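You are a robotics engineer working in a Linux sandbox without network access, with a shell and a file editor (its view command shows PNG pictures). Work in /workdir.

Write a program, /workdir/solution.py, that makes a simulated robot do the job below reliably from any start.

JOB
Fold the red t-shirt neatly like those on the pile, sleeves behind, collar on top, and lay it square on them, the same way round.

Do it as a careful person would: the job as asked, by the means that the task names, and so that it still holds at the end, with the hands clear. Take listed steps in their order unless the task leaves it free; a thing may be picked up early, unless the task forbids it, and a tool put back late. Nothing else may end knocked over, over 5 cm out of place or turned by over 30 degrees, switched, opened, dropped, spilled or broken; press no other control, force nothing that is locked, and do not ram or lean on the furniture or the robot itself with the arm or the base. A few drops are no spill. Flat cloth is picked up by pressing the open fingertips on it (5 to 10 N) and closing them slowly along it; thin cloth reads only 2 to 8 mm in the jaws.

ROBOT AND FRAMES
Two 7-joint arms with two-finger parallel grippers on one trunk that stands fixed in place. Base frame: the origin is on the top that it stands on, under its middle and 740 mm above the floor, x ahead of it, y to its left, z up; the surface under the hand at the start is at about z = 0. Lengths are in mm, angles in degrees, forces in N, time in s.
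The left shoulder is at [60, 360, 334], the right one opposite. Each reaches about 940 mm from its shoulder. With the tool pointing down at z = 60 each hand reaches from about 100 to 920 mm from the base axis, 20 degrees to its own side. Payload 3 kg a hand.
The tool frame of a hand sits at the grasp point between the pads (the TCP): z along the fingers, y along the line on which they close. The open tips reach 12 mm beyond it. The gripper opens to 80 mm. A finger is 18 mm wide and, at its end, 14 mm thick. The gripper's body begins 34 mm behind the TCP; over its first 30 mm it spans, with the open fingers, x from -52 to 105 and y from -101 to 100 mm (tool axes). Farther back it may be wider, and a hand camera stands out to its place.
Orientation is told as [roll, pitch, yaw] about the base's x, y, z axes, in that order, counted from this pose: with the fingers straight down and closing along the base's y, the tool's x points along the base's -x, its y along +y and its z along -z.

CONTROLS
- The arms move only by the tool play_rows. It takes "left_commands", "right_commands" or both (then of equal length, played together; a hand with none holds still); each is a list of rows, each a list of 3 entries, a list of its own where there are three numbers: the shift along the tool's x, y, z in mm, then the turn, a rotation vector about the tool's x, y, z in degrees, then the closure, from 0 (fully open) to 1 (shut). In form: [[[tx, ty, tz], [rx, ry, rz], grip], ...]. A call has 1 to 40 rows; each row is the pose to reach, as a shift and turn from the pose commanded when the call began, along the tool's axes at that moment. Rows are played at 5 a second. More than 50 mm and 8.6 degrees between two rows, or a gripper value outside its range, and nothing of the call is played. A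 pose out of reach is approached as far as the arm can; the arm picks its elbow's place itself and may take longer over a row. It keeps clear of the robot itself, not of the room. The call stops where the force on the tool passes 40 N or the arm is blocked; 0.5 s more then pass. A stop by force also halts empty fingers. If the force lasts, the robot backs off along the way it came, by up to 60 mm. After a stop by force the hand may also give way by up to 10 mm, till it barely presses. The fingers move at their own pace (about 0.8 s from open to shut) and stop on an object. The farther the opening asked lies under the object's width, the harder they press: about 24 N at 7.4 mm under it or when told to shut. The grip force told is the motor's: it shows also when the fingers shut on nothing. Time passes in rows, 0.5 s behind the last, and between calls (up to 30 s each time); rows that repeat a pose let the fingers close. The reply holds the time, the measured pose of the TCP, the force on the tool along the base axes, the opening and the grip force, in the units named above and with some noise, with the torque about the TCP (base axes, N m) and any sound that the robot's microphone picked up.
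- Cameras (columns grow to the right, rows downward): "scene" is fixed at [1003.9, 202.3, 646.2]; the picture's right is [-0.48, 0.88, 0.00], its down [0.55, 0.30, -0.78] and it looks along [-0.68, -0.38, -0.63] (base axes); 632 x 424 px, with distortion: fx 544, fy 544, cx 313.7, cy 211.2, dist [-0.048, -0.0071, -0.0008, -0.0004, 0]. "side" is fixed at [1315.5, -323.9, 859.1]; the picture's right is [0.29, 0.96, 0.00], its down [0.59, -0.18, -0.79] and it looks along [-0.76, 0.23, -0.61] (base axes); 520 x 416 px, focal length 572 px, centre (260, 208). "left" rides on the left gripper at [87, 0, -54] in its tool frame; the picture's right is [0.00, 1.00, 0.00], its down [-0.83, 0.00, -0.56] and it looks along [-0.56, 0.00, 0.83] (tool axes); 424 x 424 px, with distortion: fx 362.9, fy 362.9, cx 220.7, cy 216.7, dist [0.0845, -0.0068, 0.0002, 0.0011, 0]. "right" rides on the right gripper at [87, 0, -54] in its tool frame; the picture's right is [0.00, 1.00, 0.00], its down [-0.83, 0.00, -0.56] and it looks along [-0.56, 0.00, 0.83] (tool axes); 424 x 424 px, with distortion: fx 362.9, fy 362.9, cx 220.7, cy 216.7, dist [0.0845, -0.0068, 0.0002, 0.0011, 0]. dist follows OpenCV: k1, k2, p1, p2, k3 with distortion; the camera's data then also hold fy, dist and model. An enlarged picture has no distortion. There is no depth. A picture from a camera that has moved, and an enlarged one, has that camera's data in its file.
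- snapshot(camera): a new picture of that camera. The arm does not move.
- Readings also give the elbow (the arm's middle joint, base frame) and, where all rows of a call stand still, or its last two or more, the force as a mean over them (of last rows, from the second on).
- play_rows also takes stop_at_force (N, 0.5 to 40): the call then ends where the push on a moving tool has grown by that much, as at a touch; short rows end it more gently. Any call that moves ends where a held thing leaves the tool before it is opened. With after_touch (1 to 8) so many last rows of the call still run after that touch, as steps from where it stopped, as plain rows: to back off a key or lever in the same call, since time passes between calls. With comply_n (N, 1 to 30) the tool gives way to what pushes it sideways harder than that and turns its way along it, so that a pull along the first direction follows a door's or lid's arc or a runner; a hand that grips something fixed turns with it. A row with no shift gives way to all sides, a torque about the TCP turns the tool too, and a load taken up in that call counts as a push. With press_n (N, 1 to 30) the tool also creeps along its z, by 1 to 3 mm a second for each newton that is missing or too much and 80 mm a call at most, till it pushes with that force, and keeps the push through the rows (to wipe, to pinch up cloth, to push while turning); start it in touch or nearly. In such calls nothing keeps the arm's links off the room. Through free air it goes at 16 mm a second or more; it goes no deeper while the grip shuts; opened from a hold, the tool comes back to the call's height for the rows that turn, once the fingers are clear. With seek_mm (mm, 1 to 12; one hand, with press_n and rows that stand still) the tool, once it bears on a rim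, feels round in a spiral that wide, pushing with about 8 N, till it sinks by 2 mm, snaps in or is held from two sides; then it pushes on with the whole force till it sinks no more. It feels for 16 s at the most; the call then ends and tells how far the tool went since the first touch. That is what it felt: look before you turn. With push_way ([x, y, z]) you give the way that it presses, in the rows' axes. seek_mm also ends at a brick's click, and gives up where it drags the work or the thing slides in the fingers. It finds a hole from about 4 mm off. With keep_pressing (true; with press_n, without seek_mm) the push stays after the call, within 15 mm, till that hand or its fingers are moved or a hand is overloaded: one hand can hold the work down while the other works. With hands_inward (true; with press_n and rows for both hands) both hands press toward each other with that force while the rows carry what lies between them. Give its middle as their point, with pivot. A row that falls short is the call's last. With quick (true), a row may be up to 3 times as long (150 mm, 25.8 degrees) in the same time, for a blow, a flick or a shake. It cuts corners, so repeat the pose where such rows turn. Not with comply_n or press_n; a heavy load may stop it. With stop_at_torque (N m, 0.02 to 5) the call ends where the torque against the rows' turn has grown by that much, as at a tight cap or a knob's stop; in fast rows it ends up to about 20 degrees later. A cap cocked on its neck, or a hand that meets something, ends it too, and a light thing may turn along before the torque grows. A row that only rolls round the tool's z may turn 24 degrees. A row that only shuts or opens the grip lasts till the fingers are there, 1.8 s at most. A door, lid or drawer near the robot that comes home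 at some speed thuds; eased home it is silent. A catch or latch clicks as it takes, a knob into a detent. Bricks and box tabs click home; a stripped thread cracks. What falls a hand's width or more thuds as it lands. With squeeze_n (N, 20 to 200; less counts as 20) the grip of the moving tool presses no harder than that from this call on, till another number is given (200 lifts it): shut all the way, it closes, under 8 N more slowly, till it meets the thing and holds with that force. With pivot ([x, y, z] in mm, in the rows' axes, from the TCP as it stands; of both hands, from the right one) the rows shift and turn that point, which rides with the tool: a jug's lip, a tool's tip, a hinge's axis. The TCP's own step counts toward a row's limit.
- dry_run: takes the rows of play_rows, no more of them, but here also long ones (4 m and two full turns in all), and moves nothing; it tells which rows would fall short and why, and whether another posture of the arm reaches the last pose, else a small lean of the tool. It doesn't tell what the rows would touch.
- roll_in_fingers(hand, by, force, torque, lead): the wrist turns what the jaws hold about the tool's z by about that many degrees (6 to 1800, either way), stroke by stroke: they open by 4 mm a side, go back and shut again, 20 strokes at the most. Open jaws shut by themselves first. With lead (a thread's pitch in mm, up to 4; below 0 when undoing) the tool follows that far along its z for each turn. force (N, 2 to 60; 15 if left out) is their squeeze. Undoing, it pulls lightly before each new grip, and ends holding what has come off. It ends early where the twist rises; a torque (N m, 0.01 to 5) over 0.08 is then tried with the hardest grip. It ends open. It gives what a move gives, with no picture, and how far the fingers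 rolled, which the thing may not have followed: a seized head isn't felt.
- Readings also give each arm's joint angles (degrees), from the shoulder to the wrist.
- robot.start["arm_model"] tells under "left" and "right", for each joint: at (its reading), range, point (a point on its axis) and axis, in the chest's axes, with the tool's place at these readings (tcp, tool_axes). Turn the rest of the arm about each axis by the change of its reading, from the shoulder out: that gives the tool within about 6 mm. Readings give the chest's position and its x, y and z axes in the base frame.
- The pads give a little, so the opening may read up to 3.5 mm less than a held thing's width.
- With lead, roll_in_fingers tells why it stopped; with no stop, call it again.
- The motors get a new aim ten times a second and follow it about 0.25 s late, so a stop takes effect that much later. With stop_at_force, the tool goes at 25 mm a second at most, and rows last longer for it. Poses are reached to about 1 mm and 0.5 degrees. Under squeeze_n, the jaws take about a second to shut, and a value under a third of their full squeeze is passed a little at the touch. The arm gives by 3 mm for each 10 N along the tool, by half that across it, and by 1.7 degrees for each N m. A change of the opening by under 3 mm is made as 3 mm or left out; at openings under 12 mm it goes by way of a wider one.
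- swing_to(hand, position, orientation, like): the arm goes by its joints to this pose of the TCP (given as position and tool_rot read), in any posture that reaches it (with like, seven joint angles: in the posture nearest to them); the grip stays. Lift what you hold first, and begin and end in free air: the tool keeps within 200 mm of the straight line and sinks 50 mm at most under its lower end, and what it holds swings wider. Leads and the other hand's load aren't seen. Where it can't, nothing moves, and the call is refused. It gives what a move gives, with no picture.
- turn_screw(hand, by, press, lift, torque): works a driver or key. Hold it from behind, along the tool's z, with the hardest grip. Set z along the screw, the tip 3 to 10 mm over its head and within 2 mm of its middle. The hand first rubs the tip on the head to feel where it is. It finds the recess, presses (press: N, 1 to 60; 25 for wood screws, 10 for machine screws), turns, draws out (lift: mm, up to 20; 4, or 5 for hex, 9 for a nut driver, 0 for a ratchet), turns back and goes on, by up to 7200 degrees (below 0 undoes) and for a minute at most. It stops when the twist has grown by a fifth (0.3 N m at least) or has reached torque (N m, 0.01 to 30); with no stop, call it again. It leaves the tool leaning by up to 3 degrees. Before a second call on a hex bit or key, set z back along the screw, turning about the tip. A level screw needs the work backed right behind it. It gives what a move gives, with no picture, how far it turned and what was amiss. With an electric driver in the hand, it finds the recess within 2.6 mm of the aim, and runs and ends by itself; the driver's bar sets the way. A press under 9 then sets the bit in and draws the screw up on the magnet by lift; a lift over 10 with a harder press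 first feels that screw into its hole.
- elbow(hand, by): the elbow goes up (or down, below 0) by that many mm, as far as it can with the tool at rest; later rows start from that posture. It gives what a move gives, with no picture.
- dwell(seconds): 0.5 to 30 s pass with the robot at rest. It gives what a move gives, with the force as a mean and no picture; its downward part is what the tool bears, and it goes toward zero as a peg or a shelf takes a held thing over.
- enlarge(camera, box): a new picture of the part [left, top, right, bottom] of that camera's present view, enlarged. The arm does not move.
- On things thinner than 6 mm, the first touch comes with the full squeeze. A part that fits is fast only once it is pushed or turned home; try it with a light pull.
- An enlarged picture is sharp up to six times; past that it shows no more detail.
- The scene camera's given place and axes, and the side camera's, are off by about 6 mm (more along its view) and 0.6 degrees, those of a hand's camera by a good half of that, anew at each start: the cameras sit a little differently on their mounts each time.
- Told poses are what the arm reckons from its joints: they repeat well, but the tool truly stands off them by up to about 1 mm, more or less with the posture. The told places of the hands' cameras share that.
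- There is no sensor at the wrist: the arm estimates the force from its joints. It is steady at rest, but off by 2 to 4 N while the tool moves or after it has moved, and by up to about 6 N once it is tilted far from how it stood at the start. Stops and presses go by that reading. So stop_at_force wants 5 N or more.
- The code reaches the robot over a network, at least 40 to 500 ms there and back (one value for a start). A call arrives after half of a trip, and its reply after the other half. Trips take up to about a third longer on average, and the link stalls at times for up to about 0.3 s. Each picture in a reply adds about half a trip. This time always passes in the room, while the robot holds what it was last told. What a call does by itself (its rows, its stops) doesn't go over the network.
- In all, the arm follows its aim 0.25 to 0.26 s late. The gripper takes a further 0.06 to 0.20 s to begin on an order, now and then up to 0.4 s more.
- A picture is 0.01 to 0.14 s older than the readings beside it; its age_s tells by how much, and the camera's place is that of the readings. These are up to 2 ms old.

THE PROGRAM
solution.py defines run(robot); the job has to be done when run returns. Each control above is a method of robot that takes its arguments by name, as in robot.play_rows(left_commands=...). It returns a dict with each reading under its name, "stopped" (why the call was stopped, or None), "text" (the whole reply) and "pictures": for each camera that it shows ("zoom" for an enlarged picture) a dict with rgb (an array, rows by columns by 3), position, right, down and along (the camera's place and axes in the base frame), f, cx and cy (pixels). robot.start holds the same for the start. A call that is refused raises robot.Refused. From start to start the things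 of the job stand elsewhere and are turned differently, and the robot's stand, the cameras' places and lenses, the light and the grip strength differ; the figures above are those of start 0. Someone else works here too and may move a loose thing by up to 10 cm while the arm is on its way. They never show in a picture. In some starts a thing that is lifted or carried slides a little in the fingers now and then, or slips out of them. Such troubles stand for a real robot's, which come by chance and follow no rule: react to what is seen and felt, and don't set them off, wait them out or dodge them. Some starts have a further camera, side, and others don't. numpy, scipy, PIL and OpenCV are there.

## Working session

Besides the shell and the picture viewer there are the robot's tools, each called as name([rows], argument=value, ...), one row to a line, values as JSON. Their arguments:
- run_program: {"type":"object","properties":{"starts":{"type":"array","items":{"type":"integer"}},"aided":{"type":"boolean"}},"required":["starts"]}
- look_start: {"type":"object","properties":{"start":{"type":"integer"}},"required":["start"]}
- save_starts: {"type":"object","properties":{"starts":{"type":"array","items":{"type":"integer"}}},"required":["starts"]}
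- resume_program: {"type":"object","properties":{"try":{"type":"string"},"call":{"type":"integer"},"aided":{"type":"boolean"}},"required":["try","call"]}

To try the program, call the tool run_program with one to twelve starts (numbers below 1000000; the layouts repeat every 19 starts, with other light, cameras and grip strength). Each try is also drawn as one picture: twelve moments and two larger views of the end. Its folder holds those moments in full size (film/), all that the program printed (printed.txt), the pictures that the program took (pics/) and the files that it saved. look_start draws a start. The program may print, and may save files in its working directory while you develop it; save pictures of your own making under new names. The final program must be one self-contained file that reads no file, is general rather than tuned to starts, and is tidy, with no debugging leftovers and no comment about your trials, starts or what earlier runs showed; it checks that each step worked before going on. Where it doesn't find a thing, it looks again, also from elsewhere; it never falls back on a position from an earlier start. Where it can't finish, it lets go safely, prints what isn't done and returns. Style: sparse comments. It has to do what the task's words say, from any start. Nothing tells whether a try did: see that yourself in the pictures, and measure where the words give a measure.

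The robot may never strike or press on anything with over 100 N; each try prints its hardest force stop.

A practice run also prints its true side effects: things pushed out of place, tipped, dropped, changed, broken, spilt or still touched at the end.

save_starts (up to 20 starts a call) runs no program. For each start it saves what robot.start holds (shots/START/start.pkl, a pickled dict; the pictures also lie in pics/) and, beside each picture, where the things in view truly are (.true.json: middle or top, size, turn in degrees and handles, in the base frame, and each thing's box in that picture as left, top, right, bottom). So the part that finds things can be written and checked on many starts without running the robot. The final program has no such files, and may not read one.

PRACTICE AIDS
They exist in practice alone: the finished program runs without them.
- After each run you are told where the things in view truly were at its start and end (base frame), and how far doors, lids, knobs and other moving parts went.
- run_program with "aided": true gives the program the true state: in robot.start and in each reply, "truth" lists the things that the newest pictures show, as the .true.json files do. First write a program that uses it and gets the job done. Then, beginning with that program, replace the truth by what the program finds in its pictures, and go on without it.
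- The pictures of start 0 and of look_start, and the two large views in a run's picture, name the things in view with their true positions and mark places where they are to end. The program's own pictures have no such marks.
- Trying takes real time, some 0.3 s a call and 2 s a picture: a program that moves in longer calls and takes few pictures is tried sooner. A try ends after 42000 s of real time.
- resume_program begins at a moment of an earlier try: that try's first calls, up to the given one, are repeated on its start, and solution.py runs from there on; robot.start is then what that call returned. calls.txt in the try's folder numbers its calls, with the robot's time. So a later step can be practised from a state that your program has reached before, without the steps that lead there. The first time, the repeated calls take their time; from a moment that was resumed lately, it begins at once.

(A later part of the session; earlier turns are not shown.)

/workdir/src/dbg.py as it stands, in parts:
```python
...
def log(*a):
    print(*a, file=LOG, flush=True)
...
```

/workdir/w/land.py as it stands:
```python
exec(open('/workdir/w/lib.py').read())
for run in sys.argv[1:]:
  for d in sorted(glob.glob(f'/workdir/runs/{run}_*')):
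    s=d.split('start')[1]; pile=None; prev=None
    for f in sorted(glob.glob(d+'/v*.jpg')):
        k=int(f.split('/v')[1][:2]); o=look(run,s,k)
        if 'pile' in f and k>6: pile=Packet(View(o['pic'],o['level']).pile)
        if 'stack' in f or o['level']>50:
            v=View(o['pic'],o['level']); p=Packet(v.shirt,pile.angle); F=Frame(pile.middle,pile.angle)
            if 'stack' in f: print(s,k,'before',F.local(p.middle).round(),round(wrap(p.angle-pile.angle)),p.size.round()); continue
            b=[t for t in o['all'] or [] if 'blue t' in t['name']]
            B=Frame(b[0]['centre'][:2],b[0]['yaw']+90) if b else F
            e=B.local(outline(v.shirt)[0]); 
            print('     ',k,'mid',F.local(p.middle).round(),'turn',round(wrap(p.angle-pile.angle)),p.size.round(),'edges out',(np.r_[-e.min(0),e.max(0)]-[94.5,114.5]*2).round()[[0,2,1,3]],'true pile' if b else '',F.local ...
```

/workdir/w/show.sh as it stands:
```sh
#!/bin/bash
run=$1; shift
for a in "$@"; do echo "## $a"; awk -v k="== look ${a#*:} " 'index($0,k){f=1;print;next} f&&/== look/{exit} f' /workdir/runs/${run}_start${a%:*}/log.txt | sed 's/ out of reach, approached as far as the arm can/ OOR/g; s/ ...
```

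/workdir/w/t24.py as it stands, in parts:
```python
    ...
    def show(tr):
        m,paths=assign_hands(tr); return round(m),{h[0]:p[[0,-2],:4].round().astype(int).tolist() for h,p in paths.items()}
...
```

```bash
cd /workdir; w/show.sh 026 94:10 94:11 95:7 106:8 106:10 105:10 97:13 | grep '##\|>>\|!!'
```

```text
## 94:10
>> carry shoulders 1 {'r': [[306, 120, 14, -31, -9], [94, 78, 21, 17, 22]], 'l': [[506, -68, 14, -211, -12], [347, 183, 21, -158, -10]]}
 #83 carry n17 R2611 t241.6 l[518, -97] z279.3 w2.9 F-2 r[294, 69] z263.2 w3.4 F0 !!["right hand OOR: row 7 (row 7: the arm would meet the robot's body; short by 24.0 mm and 3.0 degrees)"]
 #85 carry n16 R2648 t243.7 l[518, -97] z279.1 w2.9 F-2 r[293, 66] z265.1 w3.4 F-0 !!["right hand OOR: row 1 (row 1: the arm would meet the robot's body; short by 9.0 mm and 1.0 degrees)"]
 #87 carry n30 R2677 t245.7 l[518, -97] z279.0 w2.9 F-2 r[293, 66] z265.0 w3.4 F0 !!["right hand OOR: row 1 (row 1: the arm would meet the robot's body; short by 6.0 mm and 1.0 degrees)"]
 #89 carry n30 R2737 t249.5 l[519, -104] z285.8 w2.9 F-2 r[293, 66] z265.0 w3.4 F0 !!["right hand OOR: row 1 (row 1: the arm would meet the robot's body; short by 19.0 mm and 3.0 degrees)"]
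 #92 carry n25 R2801 t253.7 l[518, -103] z285.5 w2.9 F-2 r[293, 66] z265.0 w3.4 F1 !!["right hand OOR: row 1 (row 1: the arm would meet the robot's body; short by 11.0 mm and 2.0 degrees)"]
 #94 carry n32 R2831 t255.7 l[518, -103] z285.6 w2.9 F-2 r[294, 66] z265.8 w3.4 F0 !!["right hand OOR: row 1 (row 1: the arm would meet the robot's body; short by 5.0 mm and 1.0 degrees)"]
 #96 carry n16 R2905 t259.9 l[513, -93] z277.0 w2.9 F-1 r[294, 66] z265.6 w3.4 F0 !!["right hand OOR: row 1 (row 1: the arm would meet the robot's body; short by 11.0 mm and 2.0 degrees)"]
 #99 carry n30 R3011 t264.4 l[512, -94] z276.8 w2.9 F-1 r[294, 66] z265.6 w3.4 F-0 !!["right hand OOR: row 1 (row 1: the arm would meet the robot's body; short by 7.0 mm and 1.0 degrees)"]
 #102 carry n29 R3109 t268.9 l[512, -93] z276.8 w2.9 F-1 r[294, 66] z265.6 w3.4 F-1 !!["right hand OOR: row 1 (row 1: the arm would meet the robot's body; short by 4.0 mm and 1.0 degrees)"]
 #105 let_go n10 R3203 t273.2 l[510, -88] z276.7 w11.8 F-2 r[294, 66] z265.6 w12.4 F0 !!["right hand OOR: row 1 (row 1: the arm would meet the robot's body; short by 6.0 mm and 0.0 degrees)"]
 !! carry failed
## 94:11
>> carry corners 4 {'l': [[404, -206, 14, -37, 22], [321, 198, 21, 15, 18]], 'r': [[236, -14, 14, -43, 3], [86, 100, 21, 28, 22]]}
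 #115 carry n19 R3456 t305.9 l[407, -201] z173.3 w2.9 F-2 r[244, -7] z131.2 w3.1 F0 !!['right hand OOR: row 4 (row 4: joint 1 at its end; short by 42.0 mm and 4.0 degrees)']
 #117 carry n21 R3495 t307.9 l[408, -201] z173.0 w2.9 F-2 r[244, -7] z132.2 w3.1 F0 !!['right hand OOR: row 1 (row 1: joint 1 at its end; short by 10.0 mm and 1.0 degrees)']
 #119 carry n36 R3538 t309.9 l[408, -201] z172.9 w2.9 F-2 r[244, -6] z133.3 w3.1 F0 !!['right hand OOR: row 1 (row 1: joint 1 at its end; short by 6.0 mm and 1.0 degrees)']
 #121 carry n28 R3597 t312.7 l[411, -203] z184.2 w2.9 F-1 r[245, -7] z132.6 w3.1 F0 !!['right hand OOR: row 1 (row 1: joint 1 at its end; short by 19.0 mm and 3.0 degrees)']
 #124 carry n25 R3694 t316.7 l[411, -202] z184.0 w2.9 F-2 r[245, -7] z132.6 w3.1 F-0 !!['right hand OOR: row 1 (row 1: joint 1 at its end; short by 10.0 mm and 1.0 degrees)']
 #126 carry n33 R3747 t318.7 l[411, -202] z184.3 w2.9 F-2 r[246, -8] z133.2 w3.1 F0 !!['right hand OOR: row 1 (row 1: joint 1 at its end; short by 5.0 mm and 1.0 degrees)']
 !! carry failed
 #131 travel n15 R3956 t330.4 l[354, 250] z139.6 w45.6 F-2 r[123, 110] z163.9 w46.0 F-1 !!['right hand OOR: row 3 (row 3: the arm would meet the other arm; short by 43.0 mm and 0.0 degrees)']
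## 95:7
>> carry shoulders 19 {'r': [[486, -138, 14, 189, 0], [616, -177, 21, 195, -14]], 'l': [[230, -178, 14, 9, 0], [366, -244, 21, 15, 0]]}
 #43 carry n14 R1270 t116.8 l[240, 69] z388.5 w2.0 F1 r[493, 99] z378.4 w2.7 F-0 !!['right hand OOR: row 12 (row 12: joint 1 at its end; short by 30.0 mm and 1.0 degrees)']
 #45 carry n5 R1308 t118.9 l[242, 70] z388.3 w2.0 F2 r[493, 98] z378.6 w2.7 F-0 !!['right hand OOR: row 1 (row 1: joint 1 at its end; short by 10.0 mm and 0.0 degrees)']
 #47 carry n8 R1338 t120.9 l[240, 69] z388.1 w2.0 F4 r[493, 98] z378.6 w2.7 F-0 !!['right hand OOR: row 1 (row 1: joint 1 at its end; short by 5.0 mm and 0.0 degrees)']
 #49 carry n20 R1371 t122.9 l[241, 85] z393.3 w2.0 F1 r[493, 100] z380.1 w2.7 F-1 !!['right hand OOR: row 1 (row 1: joint 1 at its end; short by 21.0 mm and 2.0 degrees)']
 #51 carry n37 R1410 t124.9 l[241, 85] z393.4 w2.0 F1 r[494, 100] z381.1 w2.7 F-1 !!['right hand OOR: row 1 (row 1: joint 1 at its end; short by 10.0 mm and 1.0 degrees)']
 #53 carry n36 R1455 t126.9 l[241, 85] z393.3 w2.0 F2 r[494, 101] z381.0 w2.7 F-1 !!['right hand OOR: row 1 (row 1: joint 1 at its end; short by 5.0 mm and 0.0 degrees)']
 !! carry failed
 #58 travel n32 R1607 t139.1 l[370, -258] z111.0 w29.9 F2 r[512, -122] z284.5 w52.7 F-1 !!['right hand OOR: row 6 (row 6: the arm would meet the other arm; short by 39.0 mm and 4.0 degrees)']
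 #60 travel n26 R1621 t144.2 l[371, -259] z111.4 w30.4 F2 r[468, -106] z351.0 w59.8 F-1 !!['right hand OOR: row 5 (row 5: the arm would meet the other arm; short by 23.0 mm and 2.0 degrees)']
 #62 travel n32 R1630 t147.9 l[370, -258] z111.5 w30.4 F2 r[445, -99] z385.3 w62.6 F-2 !!['right hand OOR: row 5 (row 5: the arm would meet the other arm; short by 12.0 mm and 1.0 degrees)']
## 106:8
>> carry shoulders 19 {'r': [[434, -96, 14, 185, -14], [341, -205, 21, 150, -12]], 'l': [[250, -112, 14, 5, -7], [181, -113, 21, -30, -4]]}
 #58 carry n19 R2027 t173.0 l[232, -26] z76.3 w2.4 F1 r[378, -141] z55.4 w2.4 F1 !!['left hand OOR: row 16 (row 16: the arm would meet the other arm; short by 36.0 mm and 0.0 degrees)']
 #59 carry n7 R2054 t174.3 l[228, -32] z69.3 w2.4 F0 r[378, -140] z53.2 w2.4 F1 !!['left hand OOR: row 2 (row 2: the arm would meet the other arm; short by 21.0 mm and 0.0 degrees)']
 #60 carry n12 R2079 t175.6 l[227, -34] z68.4 w2.4 F1 r[378, -141] z52.9 w2.4 F0 !!['left hand OOR: row 2 (row 2: the arm would meet the other arm; short by 13.0 mm and 0.0 degrees)']
 !! carry failed
## 106:10
>> carry hem 21 {'r': [[272, 170, 14, 5, 0], [172, 72, 21, 38, 0]], 'l': [[528, 192, 14, -175, 0], [389, 242, 21, -142, -5]]}
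 #85 carry n33 R2900 t253.4 l[637, -16] z393.0 w2.9 F1 r[392, -153] z397.3 w2.2 F-1 !!['left hand OOR: row 13 (row 13: joint 1 at its end; short by 11.0 mm and 1.0 degrees)']
 #87 carry n38 R2937 t255.8 l[637, -16] z393.3 w2.9 F-1 r[395, -152] z396.6 w2.2 F1 !!['left hand OOR: row 1 (row 1: joint 1 at its end; short by 11.0 mm and 1.0 degrees)']
 #89 carry n37 R2976 t258.2 l[637, -17] z393.9 w2.9 F0 r[395, -152] z396.6 w2.2 F0 !!['left hand OOR: row 1 (row 1: joint 1 at its end; short by 5.0 mm and 0.0 degrees)']
 !! carry failed
## 105:10
>> carry hem 4 {'r': [[158, -2, 14, -28, -4], [116, -71, 21, 38, 22]], 'l': [[416, -92, 14, -199, 0], [295, 142, 21, -130, 11]]}
 #78 press n5 R2390 t233.4 l[416, -93] z16.6 w30.1 F4 r[159, -1] z15.3 w29.4 F5 !!['stopped in row 5 (right hand): the force on the tool passed its limit at 49 N (the readings are from after the stop); the commanded pose is now the measured one']
## 97:13
>> carry shoulders 11 {'l': [[526, -68, 14, 47, 0], [597, -79, 21, 45, 0]], 'r': [[340, -270, 14, 47, 14], [403, -273, 21, 45, 2]]}
 #96 travel n16 R2651 t264.0 l[538, -36] z106.5 w30.0 F1 r[340, -266] z106.5 w30.0 F0 !!['left hand OOR: row 15 (row 15: joint 1, 7 at its end; short by 23.0 mm and 2.0 degrees)']
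 #98 travel n4 R2656 t265.8 l[537, -38] z106.5 w30.0 F-0 r[341, -266] z106.5 w30.0 F0 !!['left hand OOR: row 1 (row 1: joint 1, 7 at its end; short by 6.0 mm and 1.0 degrees)']
 #100 travel n5 R2661 t267.6 l[537, -38] z106.6 w30.0 F-1 r[340, -266] z106.3 w30.0 F1 !!['left hand OOR: row 1 (row 1: joint 1, 7 at its end; short by 4.0 mm and 1.0 degrees)']
```

```bash
cd /workdir; cat > w/moved.py <<'EOF'
import glob,pickle,sys,numpy as np
for run in sys.argv[1:]:
  for d in sorted(glob.glob(f'/workdir/runs/{run}_*')):
    last={}; tags={int(f.split('/v')[-1][:2]):f.split('/v')[-1][3:-4] for f in glob.glob(d+'/v*.jpg')}
    for f in sorted(glob.glob(d+'/o*.pkl')):
        k=int(f[-6:-4])
        for t in pickle.load(open(f,'rb')).get('all') or []:
            if 'board' in t['name'] or 'folded' in t['name']:
                p=np.r_[t['centre'][:2],t.get('yaw',0)]
                if t['name'] in last and abs(p-last[t['name']][1]).max()>3:
                    k0,q=last[t['name']]; print(run,d.split('start')[-1],t['name'][:12],f'{k0}->{k}',[tags.get(i) for i in range(k0,k)],(p-q).astype(int).tolist())
                last[t['name']]=k,p
EOF
python w/moved.py 016 017 025 026; ls runs/026_start94/film
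```

```text
016 29 folded blue  4->12 ['pile', 'hang', 'hang', 'ends', 'shoulders', 'shirt', 'corners', 'hem'] [2, -4, -1]
016 29 folded blue  12->17 ['shoulders', 'shirt', 'fold_sides', 'fold_sides', 'halve'] [13, -11, 1]
016 40 folded blue  10->21 ['shirt', 'shoulders', 'shirt', 'shoulders', 'shirt', 'hem', 'shirt', 'fold_sides', 'fold_sides', 'halve', 'shirt'] [31, -37, -2]
016 40 folded green 10->21 ['shirt', 'shoulders', 'shirt', 'shoulders', 'shirt', 'hem', 'shirt', 'fold_sides', 'fold_sides', 'halve', 'shirt'] [5, -5, -1]
017 44 lead board 7->14 ['ends', 'hem', 'shoulders', 'shirt', 'hem', 'shirt', 'fold_sides'] [7, -6, 0]
017 44 lead board 15->19 ['halve', 'shirt', 'hang', 'hang'] [2, -36, 0]
017 56 folded blue  11->19 ['hem', 'shirt', 'shoulders', 'shirt', 'corners', 'shoulders', 'shirt', 'hem'] [3, -10, -2]
017 59 folded blue  10->13 ['shoulders', 'shirt', 'hem'] [12, -19, -1]
017 59 folded green 10->13 ['shoulders', 'shirt', 'hem'] [5, -6, -1]
025 67 cable board 7->16 ['ends', 'shoulders', 'shirt', 'hem', 'shirt', 'fold_sides', 'fold_sides', 'halve', 'shirt'] [-17, 20, 9]
025 75 folded blue  12->20 ['shoulders', 'corners', 'corners', 'shoulders', 'shirt', 'shoulders', 'shirt', 'corners'] [6, 0, 5]
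026 113 folded blue  13->23 ['hem', 'shirt', 'fold_sides', 'shirt', 'hem', 'shirt', 'shoulders', 'fold_sides', 'fold_sides', 'halve'] [0, -4, -1]
026 94 cable board 1->10 ['survey', 'survey', 'survey', 'pile', 'hang', 'hang', 'ends', 'shoulders', 'corners'] [-50, 30, 13]
026 94 folded blue  4->10 ['pile', 'hang', 'hang', 'ends', 'shoulders', 'corners'] [4, -4, 1]
026 97 folded green 17->18 ['halve'] [4, -5, 0]
026 97 folded blue  18->19 ['halve'] [0, -5, -2]
026 97 folded green 18->19 ['halve'] [19, -20, -1]
00_0s.png
01_27s.png
02_52s.png
03_77s.png
04_109s.png
05_129s.png
06_165s.png
07_206s.png
08_269s.png
09_356s.png
10_427s.png
11_517s.png
```

```bash
cd /workdir
cat w/close.py; python w/close.py 026 280 440 4 95:12 95:14 95:17 95:19 95:20 96:15 96:18 96:20 97:11 97:13 113:19 101:12
```

```text
# close.py RUN half size cols s:k s:k ...
exec(open('/workdir/w/lib.py').read())
run,half,size,cols=sys.argv[1],*map(int,sys.argv[2:5]); T=[]
for a in sys.argv[5:]:
    if '/' in a: run,a=a.split('/')
    s,k=a.split(':')
    d=glob.glob(f'/workdir/runs/{run}_*start{s}')[0] if s else glob.glob(f'/workdir/runs/{run}_*')[0]
    if k[0]=='s':
        f=sorted(glob.glob(f'{d}/{k}*.jpg')); im=cv2.resize(cv2.imread(f[0]),(size,size),interpolation=cv2.INTER_AREA) if f else np.zeros((size,size,3),np.uint8)
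    else:
        o=pickle.load(open(f'{d}/o{int(k):02d}.pkl','rb')); v=View(o['pic'],o['level']); c=middle_of(v.shirt)
        im=ortho([o['pic']],(np.dstack(np.mgrid[0:size,0:size])/size-.5)*2*half+c,o['level'])
        im=np.clip(im*(185/np.median(v.rgb[v.shirt][:,0])),0,255).astype(np.uint8)
    cv2.putText(im,f'{run} {a}',(5,16),0,.5,(0,0,0),2); T.append(im)
tile(T,cols)
```

View /workdir/w/a.jpg

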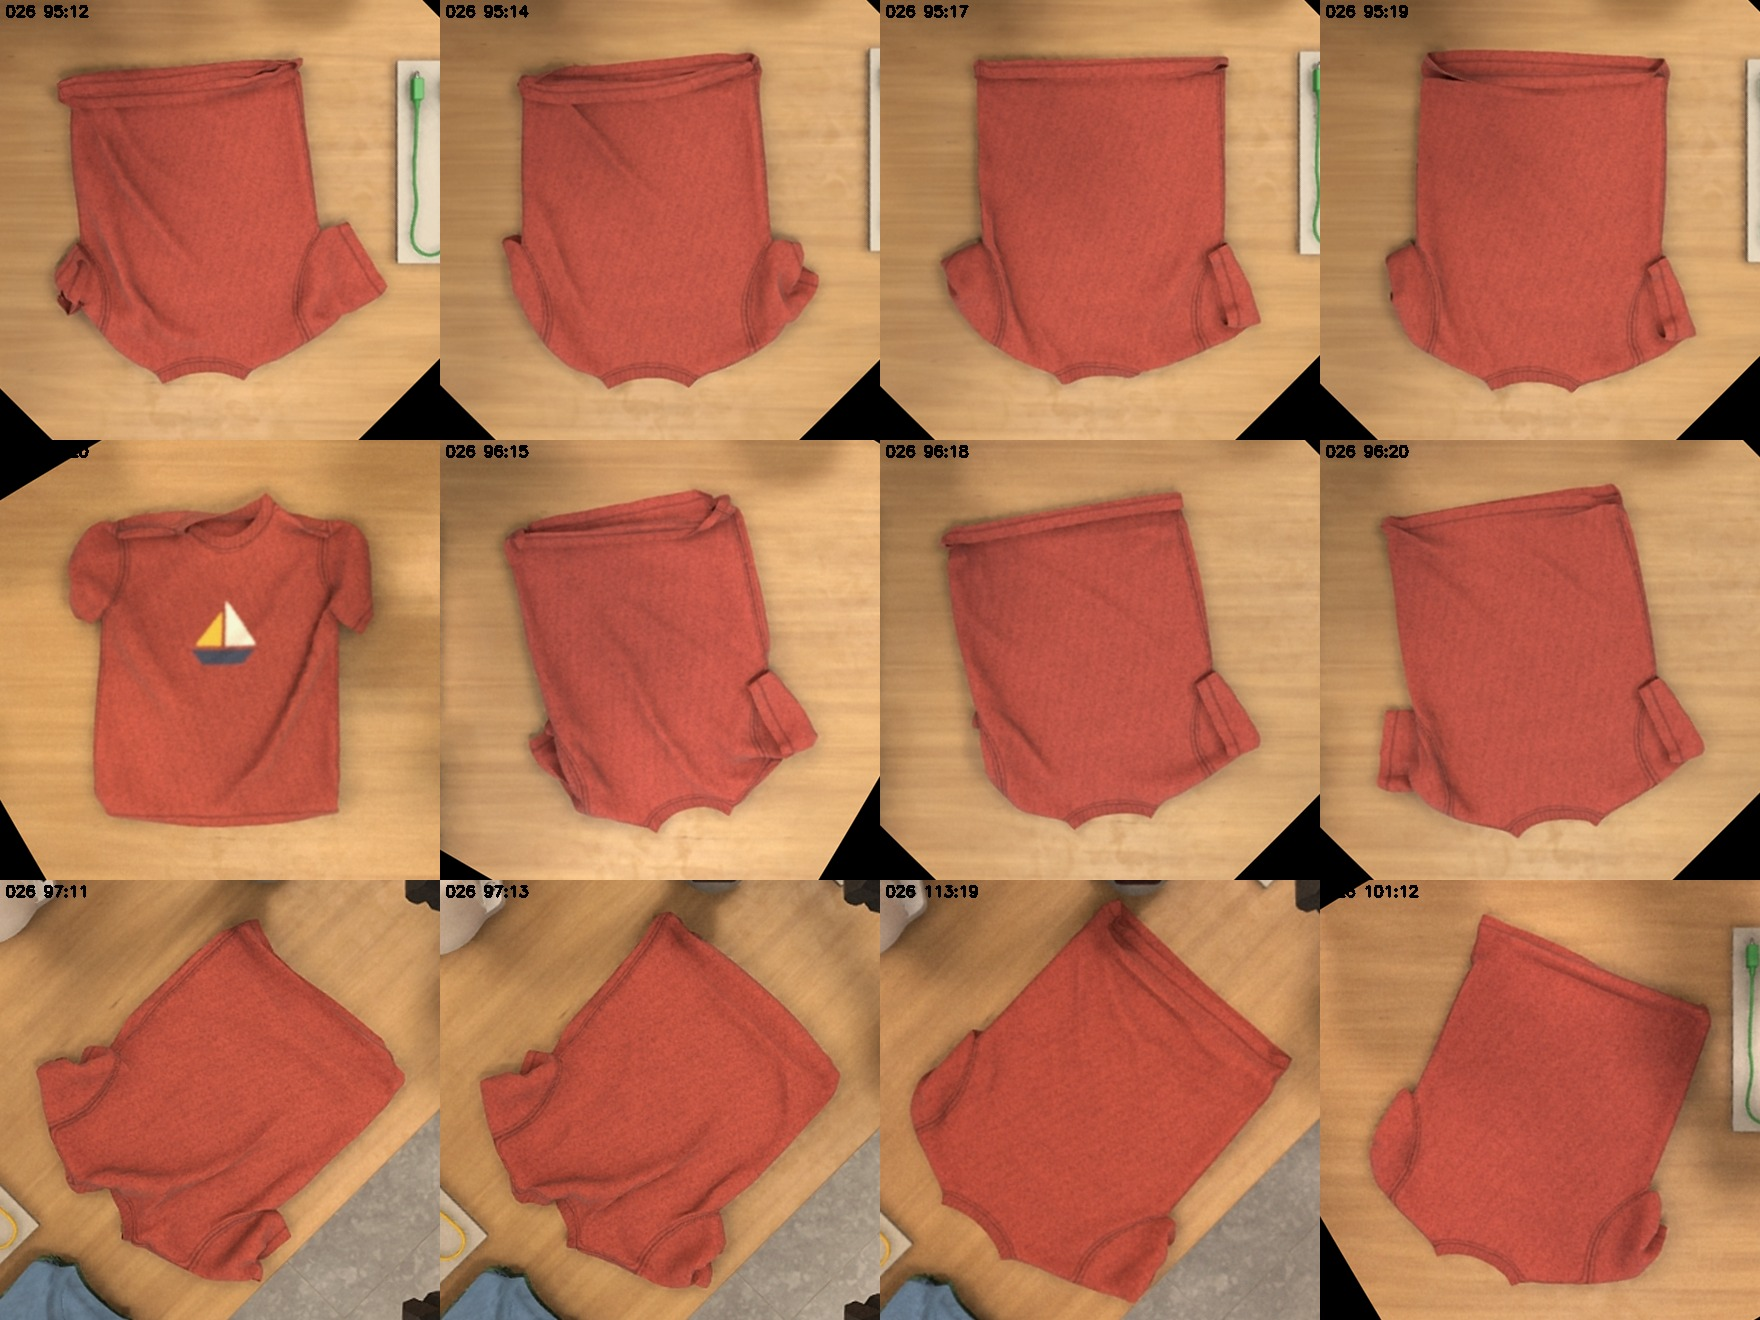

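```bash
cd /workdir; cat > w/joints.py <<'EOF'
import json,sys,numpy as np
run=sys.argv[1]
for a in sys.argv[2:]:
    s,h,r=a.split(':'); lo,hi=map(int,r.split('-')); h={'l':'left','r':'right'}[h]; print('##',a)
    for l in open(f'/workdir/runs/{run}_start{s}/full.jsonl'):
        d=json.loads(l); k=[k for k in d if k.startswith(h+'_joint')][0]
        if lo<=d['n']<=hi: print(d['n'],*[np.round(d[x]).astype(int).tolist() for x in (h+'_position',h+'_tool_rot',k,h+'_elbow')])
EOF
python w/joints.py 026 95:r:36-46 106:l:78-87 94:r:76-85 94:r:108-116 97:l:93-102 106:l:52-59 106:r:52-59; w/show.sh 026 96:21 96:22 | grep -v '^ #'; cat w/fk.py | head -40
```

```text
## 95:r:36-46
37 [486, -138, 100] [0, 0, -171] [132, -46, -109, 136, -65, 48, -118] [283, -490, 535]
38 [487, -139, 100] [0, 0, -171] [160, -20, -136, 140, -30, 28, -140] [235, -363, 610]
39 [486, -138, 24] [0, 0, -171] [158, -38, -138, 134, -58, 28, -121] [305, -399, 547]
40 [486, -138, 17] [0, 0, -171] [159, -39, -139, 134, -59, 28, -120] [309, -398, 542]
41 [486, -137, 16] [0, 0, -171] [159, -39, -139, 133, -59, 28, -120] [309, -398, 541]
42 [483, -118, 20] [0, 0, -171] [153, -45, -131, 132, -67, 35, -114] [320, -423, 521]
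43 [493, 99, 378] [-3, -3, -168] [164, -50, -91, 91, -45, 87, -118] [315, -348, 538]
44 [493, 98, 379] [-3, -3, -168] [164, -48, -92, 91, -44, 86, -119] [309, -347, 544]
45 [493, 98, 379] [-3, -3, -168] [164, -48, -92, 91, -44, 86, -119] [310, -347, 544]
46 [493, 98, 379] [-3, -3, -168] [164, -48, -92, 91, -44, 86, -119] [309, -347, 544]
## 106:l:78-87
78 [528, 192, 99] [0, 0, -175] [156, -22, -139, 137, -29, 30, -134] [242, 384, 604]
79 [528, 192, 23] [0, 0, -175] [153, -39, -140, 131, -55, 30, -117] [303, 425, 542]
80 [528, 192, 16] [0, 0, -175] [154, -40, -140, 130, -57, 29, -116] [308, 425, 537]
81 [528, 192, 15] [0, 0, -175] [154, -40, -141, 130, -57, 29, -116] [308, 425, 536]
82 [529, 174, 19] [0, 0, -175] [147, -46, -132, 128, -65, 36, -110] [316, 451, 516]
83 [529, 173, 70] [0, 0, -175] [141, -40, -123, 131, -58, 39, -114] [288, 459, 546]
84 [539, 174, 70] [0, 0, -175] [142, -41, -124, 130, -58, 40, -115] [292, 457, 542]
85 [637, -16, 393] [2, 1, -154] [164, -57, -91, 75, -59, 95, -94] [339, 355, 504]
86 [637, -16, 393] [2, 1, -154] [164, -55, -93, 75, -57, 94, -94] [335, 355, 510]
87 [637, -16, 393] [2, 1, -154] [164, -56, -93, 75, -57, 94, -94] [335, 355, 510]
## 94:r:76-85
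76 [430, -500, 260] [0, 0, 25] [-22, -21, 1, 152, 1, 48, -46] [27, -345, 659]
78 [306, 119, 101] [0, -9, -31] [43, 23, 20, 128, -30, 35, 119] [181, -208, 596]
79 [306, 120, 100] [0, -9, -31] [43, 23, 20, 128, -30, 35, 119] [182, -206, 595]
80 [306, 120, 23] [0, -9, -31] [59, 32, 4, 126, -26, 25, 118] [178, -153, 557]
81 [307, 120, 16] [0, -9, -31] [59, 33, 3, 125, -27, 24, 118] [180, -149, 553]
82 [294, 106, 19] [0, -9, -31] [69, 31, -5, 129, -18, 22, 112] [150, -145, 562]
83 [294, 69, 263] [18, -11, -35] [164, 57, -100, 142, 62, 50, 57] [-164, -209, 518]
84 [294, 69, 263] [18, -11, -35] [164, 57, -100, 142, 62, 50, 57] [-164, -209, 518]
85 [293, 66, 265] [17, -11, -35] [164, 57, -101, 142, 61, 50, 57] [-164, -211, 519]
## 94:r:108-116
109 [397, -141, 554] [0, 34, -30] [142, 21, -136, 101, 37, 122, 42] [48, -279, 650]
110 [235, -15, 100] [0, 3, -42] [157, 56, -83, 152, 81, 60, 52] [-156, -180, 500]
111 [235, -14, 101] [0, 3, -42] [140, 12, -70, 157, 39, 23, 76] [40, -241, 638]
112 [237, -14, 24] [0, 3, -42] [112, 27, -38, 149, 70, 20, 52] [29, -153, 585]
113 [237, -13, 15] [0, 3, -42] [111, 29, -35, 148, 73, 20, 50] [29, -145, 578]
114 [255, 2, 19] [0, 3, -42] [110, 30, -38, 145, 68, 22, 53] [33, -140, 574]
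115 [244, -7, 131] [9, -5, -42] [164, 21, -89, 159, 38, 20, 81] [-26, -249, 629]
116 [244, -7, 131] [9, -5, -42] [164, 21, -89, 159, 38, 20, 81] [-26, -249, 629]
## 97:l:93-102
93 [430, 499, 260] [0, 0, -25] [124, 25, -145, 152, 18, 51, -60] [57, 272, 648]
95 [430, 499, 260] [0, 0, -25] [133, 23, -153, 152, 13, 50, -56] [48, 293, 654]
96 [538, -36, 106] [0, 0, 44] [164, -57, -116, 107, -61, 59, 119] [354, 369, 475]
97 [538, -36, 106] [0, 0, 44] [164, -57, -116, 107, -61, 59, 119] [354, 369, 475]
98 [537, -38, 106] [0, 0, 44] [164, -57, -116, 107, -61, 59, 119] [354, 369, 475]
99 [537, -37, 106] [0, 0, 44] [164, -57, -116, 107, -61, 59, 119] [354, 369, 475]
100 [537, -38, 107] [0, 0, 44] [164, -57, -116, 107, -61, 59, 119] [355, 368, 475]
101 [537, -39, 107] [0, 0, 44] [164, -57, -116, 107, -61, 59, 119] [355, 368, 475]
102 [537, -39, 107] [0, 0, 44] [164, -57, -116, 107, -61, 59, 119] [355, 368, 475]
## 106:l:52-59
52 [250, -112, 23] [0, -7, 5] [49, 31, 16, 131, -43, 22, 108] [194, 172, 565]
53 [250, -112, 19] [0, -7, 5] [49, 31, 16, 131, -44, 22, 108] [195, 170, 562]
54 [250, -112, 19] [0, -7, 5] [49, 31, 16, 131, -44, 22, 108] [195, 170, 562]
55 [249, -93, 22] [0, -7, 5] [48, 29, 15, 135, -44, 20, 109] [192, 179, 571]
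56 [367, 188, 402] [0, -4, -21] [38, -41, -7, 146, -5, 70, 13] [-48, 455, 627]
57 [367, 187, 402] [0, -4, -21] [37, -40, -6, 146, -5, 70, 13] [-48, 454, 627]
58 [232, -26, 76] [0, -4, -30] [55, 12, 8, 153, -18, 13, 51] [133, 235, 627]
59 [228, -32, 69] [0, -4, -30] [60, 13, 4, 152, -16, 12, 51] [130, 224, 623]
## 106:r:52-59
52 [434, -97, 23] [0, -14, -175] [41, 27, -6, 134, 19, 33, -166] [228, -225, 580]
53 [432, -96, 17] [0, -14, -175] [41, 27, -6, 134, 19, 32, -167] [230, -223, 577]
54 [433, -96, 17] [0, -14, -175] [41, 27, -6, 134, 19, 32, -167] [231, -224, 577]
55 [430, -78, 20] [0, -14, -175] [42, 28, -5, 133, 18, 33, -164] [228, -218, 576]
56 [540, 121, 402] [0, -4, 159] [50, 24, -7, 75, 7, 83, -117] [201, -211, 588]
57 [541, 121, 400] [0, -4, 159] [48, 24, -5, 75, 6, 83, -116] [204, -213, 588]
58 [378, -141, 55] [0, -4, 150] [43, 13, -6, 155, 22, 15, -134] [174, -264, 625]
59 [378, -140, 53] [0, -4, 150] [43, 13, -6, 155, 22, 15, -134] [176, -262, 623]
## 96:21
== look 21 shirt call172 t498 0.71 36.0
   side -1 [228, -6] 11 [[-153, 73], [-160, 84], [-156, 94], [-185, 99], [-174, 100]]
>> carry fold_sides 32 {'r': [[248, 140, 14, 191, 0], [263, 63, 24, 191, 0]], 'l': [[526, 221, 14, 11, 0], [555, 76, 24, 11, 0]]}
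## 96:22
== look 22 shirt call182 t530 0.54 37.0
   side -1 [254, -63] 10 [[-158, 11], [-159, 24], [-157, 36], [-154, 43], [-150, 40]]
>> carry fold_sides 22 {'r': [[256, 79, 14, 190, 0], [269, 5, 24, 190, 0]], 'l': [[564, 121, 14, -170, 0], [573, 67, 24, -170, 0]]}
exec(open('/workdir/w/lib.py').read())
ST=pickle.load(open('/workdir/shots/0/start.pkl','rb')); AM=ST['arm_model']
def fk(h,q):
    J=[dict(point=np.array(p),axis=np.array(a),at=t) for p,a,t in zip(AM[h]['point'],AM[h]['axis'],AM[h]['at'])]
    R=np.eye(3); t=np.zeros(3); P=[]; A=[]
    for j,a in zip(J,q):
        p=R@j['point']+t; ax=R@j['axis']; P.append(p); A.append(ax)
        D=Rotation.from_rotvec(ax*np.radians(a-j['at'])).as_matrix(); R=D@R; t=D@(t-p)+p
    return np.array(P+[R@AM[h]['tcp']+t])+ST['chest_position'] if 'chest_position' in ST else np.array(P+[R@AM[h]['tcp']+t])+[0,0,334],np.array(A)
def rows(run,s): return {r['n']:r for r in map(json.loads,open(f'/workdir/runs/{run}_start{s}/full.jsonl'))}
def qof(r,h): return r[[k for k in r if k.startswith(h+'_joint')][0]]
def poseof(r,h): return np.array([*r[h+'_position'],*r[h+'_tool_rot'][::-1],0.])
if __name__=='__main__':
    for s,ns in ((20,(91,93,95,97,99)),(25,(134,143,144,152,153)),(37,(92,102,106)),(24,(230,231,232)),(40,(121,126))):
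        R=rows('016',s)
        for n in ns:
            if n not in R: continue
            r=R[n]
            for h in HANDS:
                P,A=fk(h,qof(r,h)); b=arm_model(h,poseof(r,h))[0]
                print(s,n,h[0],np.round(qof(r,h)).astype(int),'tcp',P[-1].round(),'elb',np.round(r[h+'_elbow']),'wrist',P[5].round(),'model',b[0].round(),b[3].round())
```

```bash
cd /workdir; cat > w/t49.py <<'EOF'
import json,sys,glob,re,numpy as np
R=[]; E=[]; S=[]
for run in sys.argv[1:]:
  for d in sorted(glob.glob(f'/workdir/runs/{run}_*')):
    L={int(m[1]):l for l in open(d+'/log.txt') if (m:=re.match(r' #(\d+) ',l))}
    prev={}; pn=None
    for r in map(json.loads,open(d+'/full.jsonl')):
        l=L[r['n']]; what=l.split()[1]
        for h in ('left','right'):
            q=np.array(r[[k for k in r if k.startswith(h+'_joint')][0]]); m=(q[0]-q[2])/2
            if 'swing_to' in l and f' {h[0]}[' in l: S.append((round(r['clock']-pn['clock'],1),prev[h][0].round().astype(int).tolist(),q.round().astype(int).tolist()))
            if h in prev and abs(m)>90 and abs(prev[h][1])<=90: E.append((d[-12:],r['n'],what,h[0],prev[h][2],prev[h][0][:3].round().astype(int).tolist(),np.round(r[h+'_position']).astype(int).tolist(),q[:3].round().astype(int).tolist()))
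            if what=='press' and ' n5 ' in l and f' {h[0]}[' in l:
                nxt=''.join(L.get(r['n']+i,'') for i in range(4))
                R.append((m,bool(re.search(rf'\({h} hand\): the force',nxt))))
            prev[h]=q,m,np.round(r[h+'_position']).astype(int).tolist()
        pn=r
R=np.array(R)
for lo in range(-180,180,30):
    k=(R[:,0]>=lo)&(R[:,0]<lo+30); print(lo,k.sum(),int(R[k,1].sum()))
for e in E[:45]: print(*e)
print(len(E))
for s in S[:14]: print(*s)
EOF
python w/t49.py 025 026
```

```text
-180 0 0
-150 18 1
-120 11 0
-90 0 0
-60 0 0
-30 114 8
0 395 29
30 39 3
60 3 0
90 0 0
120 6 1
150 0 0
/025_start57 23 carry r [342, -99, 470] [3, -38, 29] [518, 207, 20] [-100, -68, 138]
/025_start57 28 travel r [320, 74, 561] [-54, -5, 119] [258, 80, 100] [-66, -21, 136]
/025_start58 194 travel r [340, -6, 504] [78, -26, -10] [253, -66, 100] [135, 1, -69]
/025_start58 204 travel r [407, 118, 384] [92, 27, -39] [256, -65, 101] [143, -9, -86]
/025_start62 91 let_go l [324, 224, 32] [-56, 35, 62] [305, 253, 108] [-99, 27, 106]
/025_start66 75 let_go r [293, -188, 21] [108, 27, -50] [276, -185, 97] [155, 25, -97]
/025_start66 89 let_go r [303, -152, 20] [92, 22, -34] [288, -154, 96] [156, 18, -100]
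/025_start66 103 let_go r [273, -178, 20] [114, 27, -50] [257, -179, 96] [161, 25, -98]
/025_start66 109 travel r [425, 61, 554] [107, 19, -60] [582, 66, 123] [164, -89, -91]
/025_start67 69 let_go l [284, 138, 22] [83, 18, -29] [272, 148, 98] [163, 20, -100]
/025_start67 103 let_go l [229, 92, 32] [36, 13, 20] [202, 115, 108] [-71, 21, 115]
/025_start67 140 pinch r [326, -230, 100] [-24, -14, 61] [328, -230, 23] [-98, -20, 140]
/025_start67 194 rise r [419, -44, 554] [-71, -29, 96] [420, -44, 555] [-106, -11, 151]
/025_start74 39 pinch r [292, -88, 100] [-35, -10, 89] [292, -88, 22] [-89, -25, 144]
/025_start74 50 rise r [487, -103, 553] [-67, -22, 92] [487, -102, 553] [-80, -9, 117]
/025_start74 63 travel r [131, -8, 96] [-7, 8, 80] [431, -500, 261] [-128, 56, 112]
/025_start74 65 rise l [309, -135, 554] [-47, -47, 81] [310, -134, 554] [-61, -16, 126]
/025_start74 75 carry r [197, -49, 392] [-5, -70, 47] [446, -300, 20] [-89, -56, 116]
/025_start75 181 carry r [377, -247, 21] [14, 16, 8] [402, -273, 20] [-91, -39, 124]
/025_start75 187 travel l [290, -102, 551] [5, 17, 85] [428, 499, 259] [-123, 70, 110]
/025_start78 83 rise r [307, -401, 30] [73, 41, -69] [308, -401, 100] [93, 41, -95]
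/025_start86 39 pinch r [311, -188, 100] [-22, -15, 69] [310, -188, 22] [-89, -21, 140]
/025_start86 44 carry r [338, 50, 378] [0, -16, 50] [331, 82, 384] [131, -14, -68]
/025_start86 65 carry r [292, 49, 19] [94, 30, -26] [118, 44, 406] [143, -48, -53]
/025_start86 84 carry r [322, 94, 314] [119, -9, -60] [288, 156, 370] [164, -33, -91]
/025_start86 143 pinch l [283, 157, 99] [-1, -10, 49] [282, 158, 23] [-83, -20, 139]
/025_start86 152 rise l [314, 199, 97] [-82, 24, 95] [314, 199, 97] [-96, 12, 120]
/025_start89 217 let_go l [262, 66, 33] [8, 21, 42] [230, 82, 109] [-72, 12, 125]
026_start101 64 carry l [507, 150, 18] [5, 30, 16] [203, 76, 21] [-54, -27, 130]
026_start101 107 let_go l [254, 80, 32] [9, 19, 38] [221, 93, 108] [-69, 17, 114]
026_start105 81 carry r [153, -20, 20] [97, 19, -14] [117, -71, 21] [164, -58, -115]
026_start105 126 let_go l [247, 106, 32] [43, 12, 10] [222, 131, 107] [-76, 21, 116]
026_start106 77 travel l [406, -70, 553] [89, 5, -27] [528, 192, 99] [126, -49, -109]
026_start106 143 let_go l [294, 196, 34] [-52, 37, 64] [268, 218, 110] [-98, 26, 117]
026_start107 97 rise r [170, -84, 96] [-50, 18, 103] [171, -84, 97] [-72, 9, 135]
026_start107 140 travel r [149, -29, 108] [-45, 10, 116] [430, -500, 261] [-140, 40, 121]
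026_start109 114 rise l [216, 91, 110] [-64, 21, 105] [216, 90, 110] [-75, 14, 126]
026_start113 101 pinch r [194, -131, 100] [5, -34, 85] [194, -129, 23] [-46, -26, 137]
026_start113 178 let_go l [298, 136, 34] [24, 13, 16] [273, 162, 109] [-82, 23, 109]
/026_start94 83 carry r [294, 106, 19] [69, 31, -5] [294, 69, 263] [164, 57, -100]
/026_start94 115 carry r [255, 2, 19] [110, 30, -38] [244, -7, 131] [164, 21, -89]
/026_start94 164 let_go l [350, 184, 20] [-14, 22, 32] [344, 199, 94] [-79, 9, 102]
/026_start94 176 travel l [177, 83, 97] [-58, 12, 116] [431, 500, 261] [-146, 35, 126]
/026_start95 37 travel r [391, -6, 554] [26, 9, 36] [486, -138, 100] [132, -46, -109]
/026_start95 114 carry l [275, 148, 22] [88, 18, -34] [274, 128, 21] [153, -35, -121]
56
2.3 [4, -15, 48, 165, 35, 30, -60] [-20, -21, -1, 152, 0, 49, -46]
2.8 [50, -12, 14, 161, -8, 39, -20] [-20, -21, -1, 152, 0, 49, -46]
2.7 [17, -9, 22, 165, 22, 33, 30] [-20, -21, -1, 152, 0, 49, -45]
6.1 [164, -89, -91, 90, -86, 89, -93] [-20, -21, -1, 152, -1, 49, -45]
3.4 [-41, -24, 72, 166, 58, 43, -157] [-20, -21, -1, 152, 0, 49, -46]
2.5 [42, 12, 29, 140, 3, 48, 22] [-20, -21, -1, 152, -1, 49, -45]
3.1 [59, 21, 25, 129, 2, 44, 39] [-20, -21, -1, 152, -1, 48, -45]
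3.6 [71, 51, -4, 73, -20, 64, -62] [-20, -21, -1, 152, 0, 48, -46]
4.0 [63, 52, 8, 72, -30, 67, -58] [-20, -21, -1, 152, 0, 48, -45]
1.4 [1, -22, -22, 152, -11, 50, -38] [-20, -21, -1, 152, 0, 49, -46]
6.0 [164, -20, -94, 79, -36, 130, -29] [-20, -21, -1, 152, -1, 48, -46]
6.1 [163, 36, -132, 138, 22, 55, -159] [-20, -21, -1, 152, -1, 48, -45]
3.9 [86, 44, -28, 92, 25, 50, 64] [-20, -21, -1, 152, -1, 48, -45]
1.8 [11, -7, 9, 166, -9, 34, -20] [-20, -21, -1, 152, 0, 49, -46]
```

```bash
cd /workdir; for s in 98 99 101 105 107 109 113 97 106; do echo $s $(grep -B1 measured runs/026_start$s/log.txt | tail -2 | cut -c1-170); done; head -c 700 runs/026_start98/full.jsonl; echo; python w/land.py 026; python w/close.py 026 170 350 5 98:20 99:19 101:21 105:20 107:23 98:s20 99:s19 101:s21 105:s20 107:s23 109:20 113:27 97:23 106:17 96:24 109:s20 113:s27 97:s23 106:s17 96:s24
```

```text
98 == look 20 shirt call161 t432 0.26 81.0 blue [568, -447, 31] 1.0 measured [567, -435] 91 [190, 212] 0.899 bulge 9 True 2440.0 [[-89, 82], [-91, 85], [-92, 86], [-91, 93]]
99 == look 19 shirt call151 t350 0.28 78.0 blue [618, -397, 31] 1.0 measured [618, -395] 88 [194, 230] 0.901 bulge 8 True 2780.0 [[-85, 91], [-85, 93], [-94, 94], [-90, 96]]
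101 == look 21 shirt call155 t362 0.28 79.0 blue [568, -547, 31] 1.0 measured [560, -544] 93 [190, 229] 0.897 bulge 6 True 2684.0 [[-80, 88], [-83, 90], [-87, 93], [-92, 93]]
105 == look 20 shirt call180 t443 0.28 75.0 blue [659, -278, 31] 47.0 measured [655, -281] 139 [190, 229] 0.919 bulge 3 True 2660.0 [[-90, 88], [-92, 92], [-92, 94], [-89, 91]]
107 == look 24 shirt call184 t500 0.29 74.0 blue [572, -468, 31] 1.0 measured [571, -462] 91 [203, 225] 0.897 bulge 7 True 2596.0 [[-91, 93], [-91, 95], [-94, 98], [-95, 97]]
109 == look 21 shirt call161 t398 0.28 82.0 blue [618, -506, 31] -1.0 measured [623, -502] 85 [196, 229] 0.905 bulge 4 True 2464.0 [[-93, 93], [-95, 92], [-96, 97], [-93, 94]]
113 == look 28 shirt call233 t593 0.29 77.0 blue [647, -272, 31] 45.0 measured [645, -262] 135 [208, 233] 0.892 bulge 7 True 2892.0 [[-103, 88], [-103, 94], [-102, 99], [-102, 98]]
97 == look 24 shirt call227 t523 0.27 83.0 blue [646, -272, 31] 44.0 measured [665, -270] 124 [204, 218] 0.887 bulge 7 True 2664.0 [[-96, 91], [-96, 96], [-101, 98], [-97, 94]]
106 == look 17 shirt call146 t410 0.29 37.0 measured [299, 100] 140 [204, 231] 0.865 bulge 11 True 2784.0 [[-102, 89], [-97, 92], [-95, 91], [-96, 82]]
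{"n": 1, "clock": 5.1, "left_position": [402.9, 227.5, 526.5], "left_tool_rot": [-0.3, 34.0, -130.0], "left_ft_force": [1.2, 1.5, -0.3], "left_ft_torque": [-0.06, 0.1, -0.22], "left_grip_width": 79.9, "left_grip_force": 0.1, "left_joint angles": [27.4, -38.1, 7.9, 130.8, -29.1, 84.1, -93.9], "left_elbow": [-61.2, 410.0, 633.0], "right_position": [403.5, -227.9, 526.9], "right_tool_rot": [0.2, 33.9, 130.3], "right_ft_force": [2.4, 0.8, -0.2], "right_ft_torque": [-0.02, -0.08, -0.18], "right_grip_width": 79.9, "right_grip_force": 0.1, "right_joint angles": [24.9, -38.5, 9.5, 131.1, -27.9, 83.1, -95.2], "right_elbow": [-66.0, -404.0, 631.9]}
{"n": 4, "clock": 11.3, "left_position": [472.2, 267.
101 19 before [ -1. 223.] -1 [176. 139.]
      20 mid [-5.  7.] turn 1 [185. 227.] edges out [ 5. -9. -6.  5.] true pile [2. 2.] 0 full 0.9
      21 mid [-6.  5.] turn 2 [190. 229.] edges out [ 9. -9. -3.  5.] true pile [2. 2.] 0 full 0.9
105 18 before [ -2. 221.] -1 [184. 130.]
      19 mid [-5.  2.] turn 2 [191. 231.] edges out [ 9. -5.  0.  1.] true pile [1. 2.] 0 full 0.91
      20 mid [-4.  2.] turn 2 [190. 229.] edges out [ 7. -5. -0.  1.] true pile [1. 2.] 0 full 0.92
107 22 before [  0. 220.] 0 [191. 135.]
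      23 mid [0. 7.] turn 1 [194. 225.] edges out [ 4. -0. -5.  2.] true pile [2. 3.] 0 full 0.91
      24 mid [ 1. 10.] turn 0 [203. 225.] edges out [ 8.  6. -8.  4.] true pile [2. 3.] 0 full 0.9
109 19 before [ -3. 221.] -1 [189. 133.]
      20 mid [7. 7.] turn -5 [196. 228.] edges out [ 1. 12. -5.  6.] true pile [1. 3.] -1 full 0.9
      21 mid [7. 7.] turn -5 [196. 229.] edges out [ 1. 12. -7.  7.] true pile [1. 3.] -1 full 0.9
113 26 before [ -3. 221.] 0 [190. 128.]
      27 mid [ 1. 10.] turn 0 [198. 235.] edges out [ 2.  7. -4. 10.] true pile [-1.  3.] -1 full 0.9
      28 mid [ 4. 12.] turn 0 [208. 233.] edges out [ 3. 15. -7. 11.] true pile [-1.  3.] -1 full 0.89
97 22 before [  1. 227.] 0 [193. 124.]
      23 mid [13.  6.] turn -9 [198. 220.] edges out [ 1. 18. 12. -8.] true pile [ 1. 16.] 0 full 0.88
      24 mid [16.  5.] turn -10 [204. 218.] edges out [  1.  27.  13. -10.] true pile [ 1. 16.] 0 full 0.89
98 18 before [ -0. 222.] 1 [173. 142.]
      19 mid [ 0. 14.] turn 0 [182. 215.] edges out [ -2.  -4. -19.   5.] true pile [1. 3.] 0 full 0.89
      20 mid [ 0. 14.] turn 0 [190. 212.] edges out [  2.  -1. -20.   3.] true pile [1. 3.] 0 full 0.9
99 17 before [  1. 221.] 0 [183. 137.]
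      18 mid [-0.  4.] turn -3 [192. 233.] edges out [2. 4. 1. 1.] true pile [1. 4.] 0 full 0.9
      19 mid [1. 5.] turn -3 [194. 230.] edges out [ 2.  6. -1.  2.] true pile [1. 4.] 0 full 0.9
```

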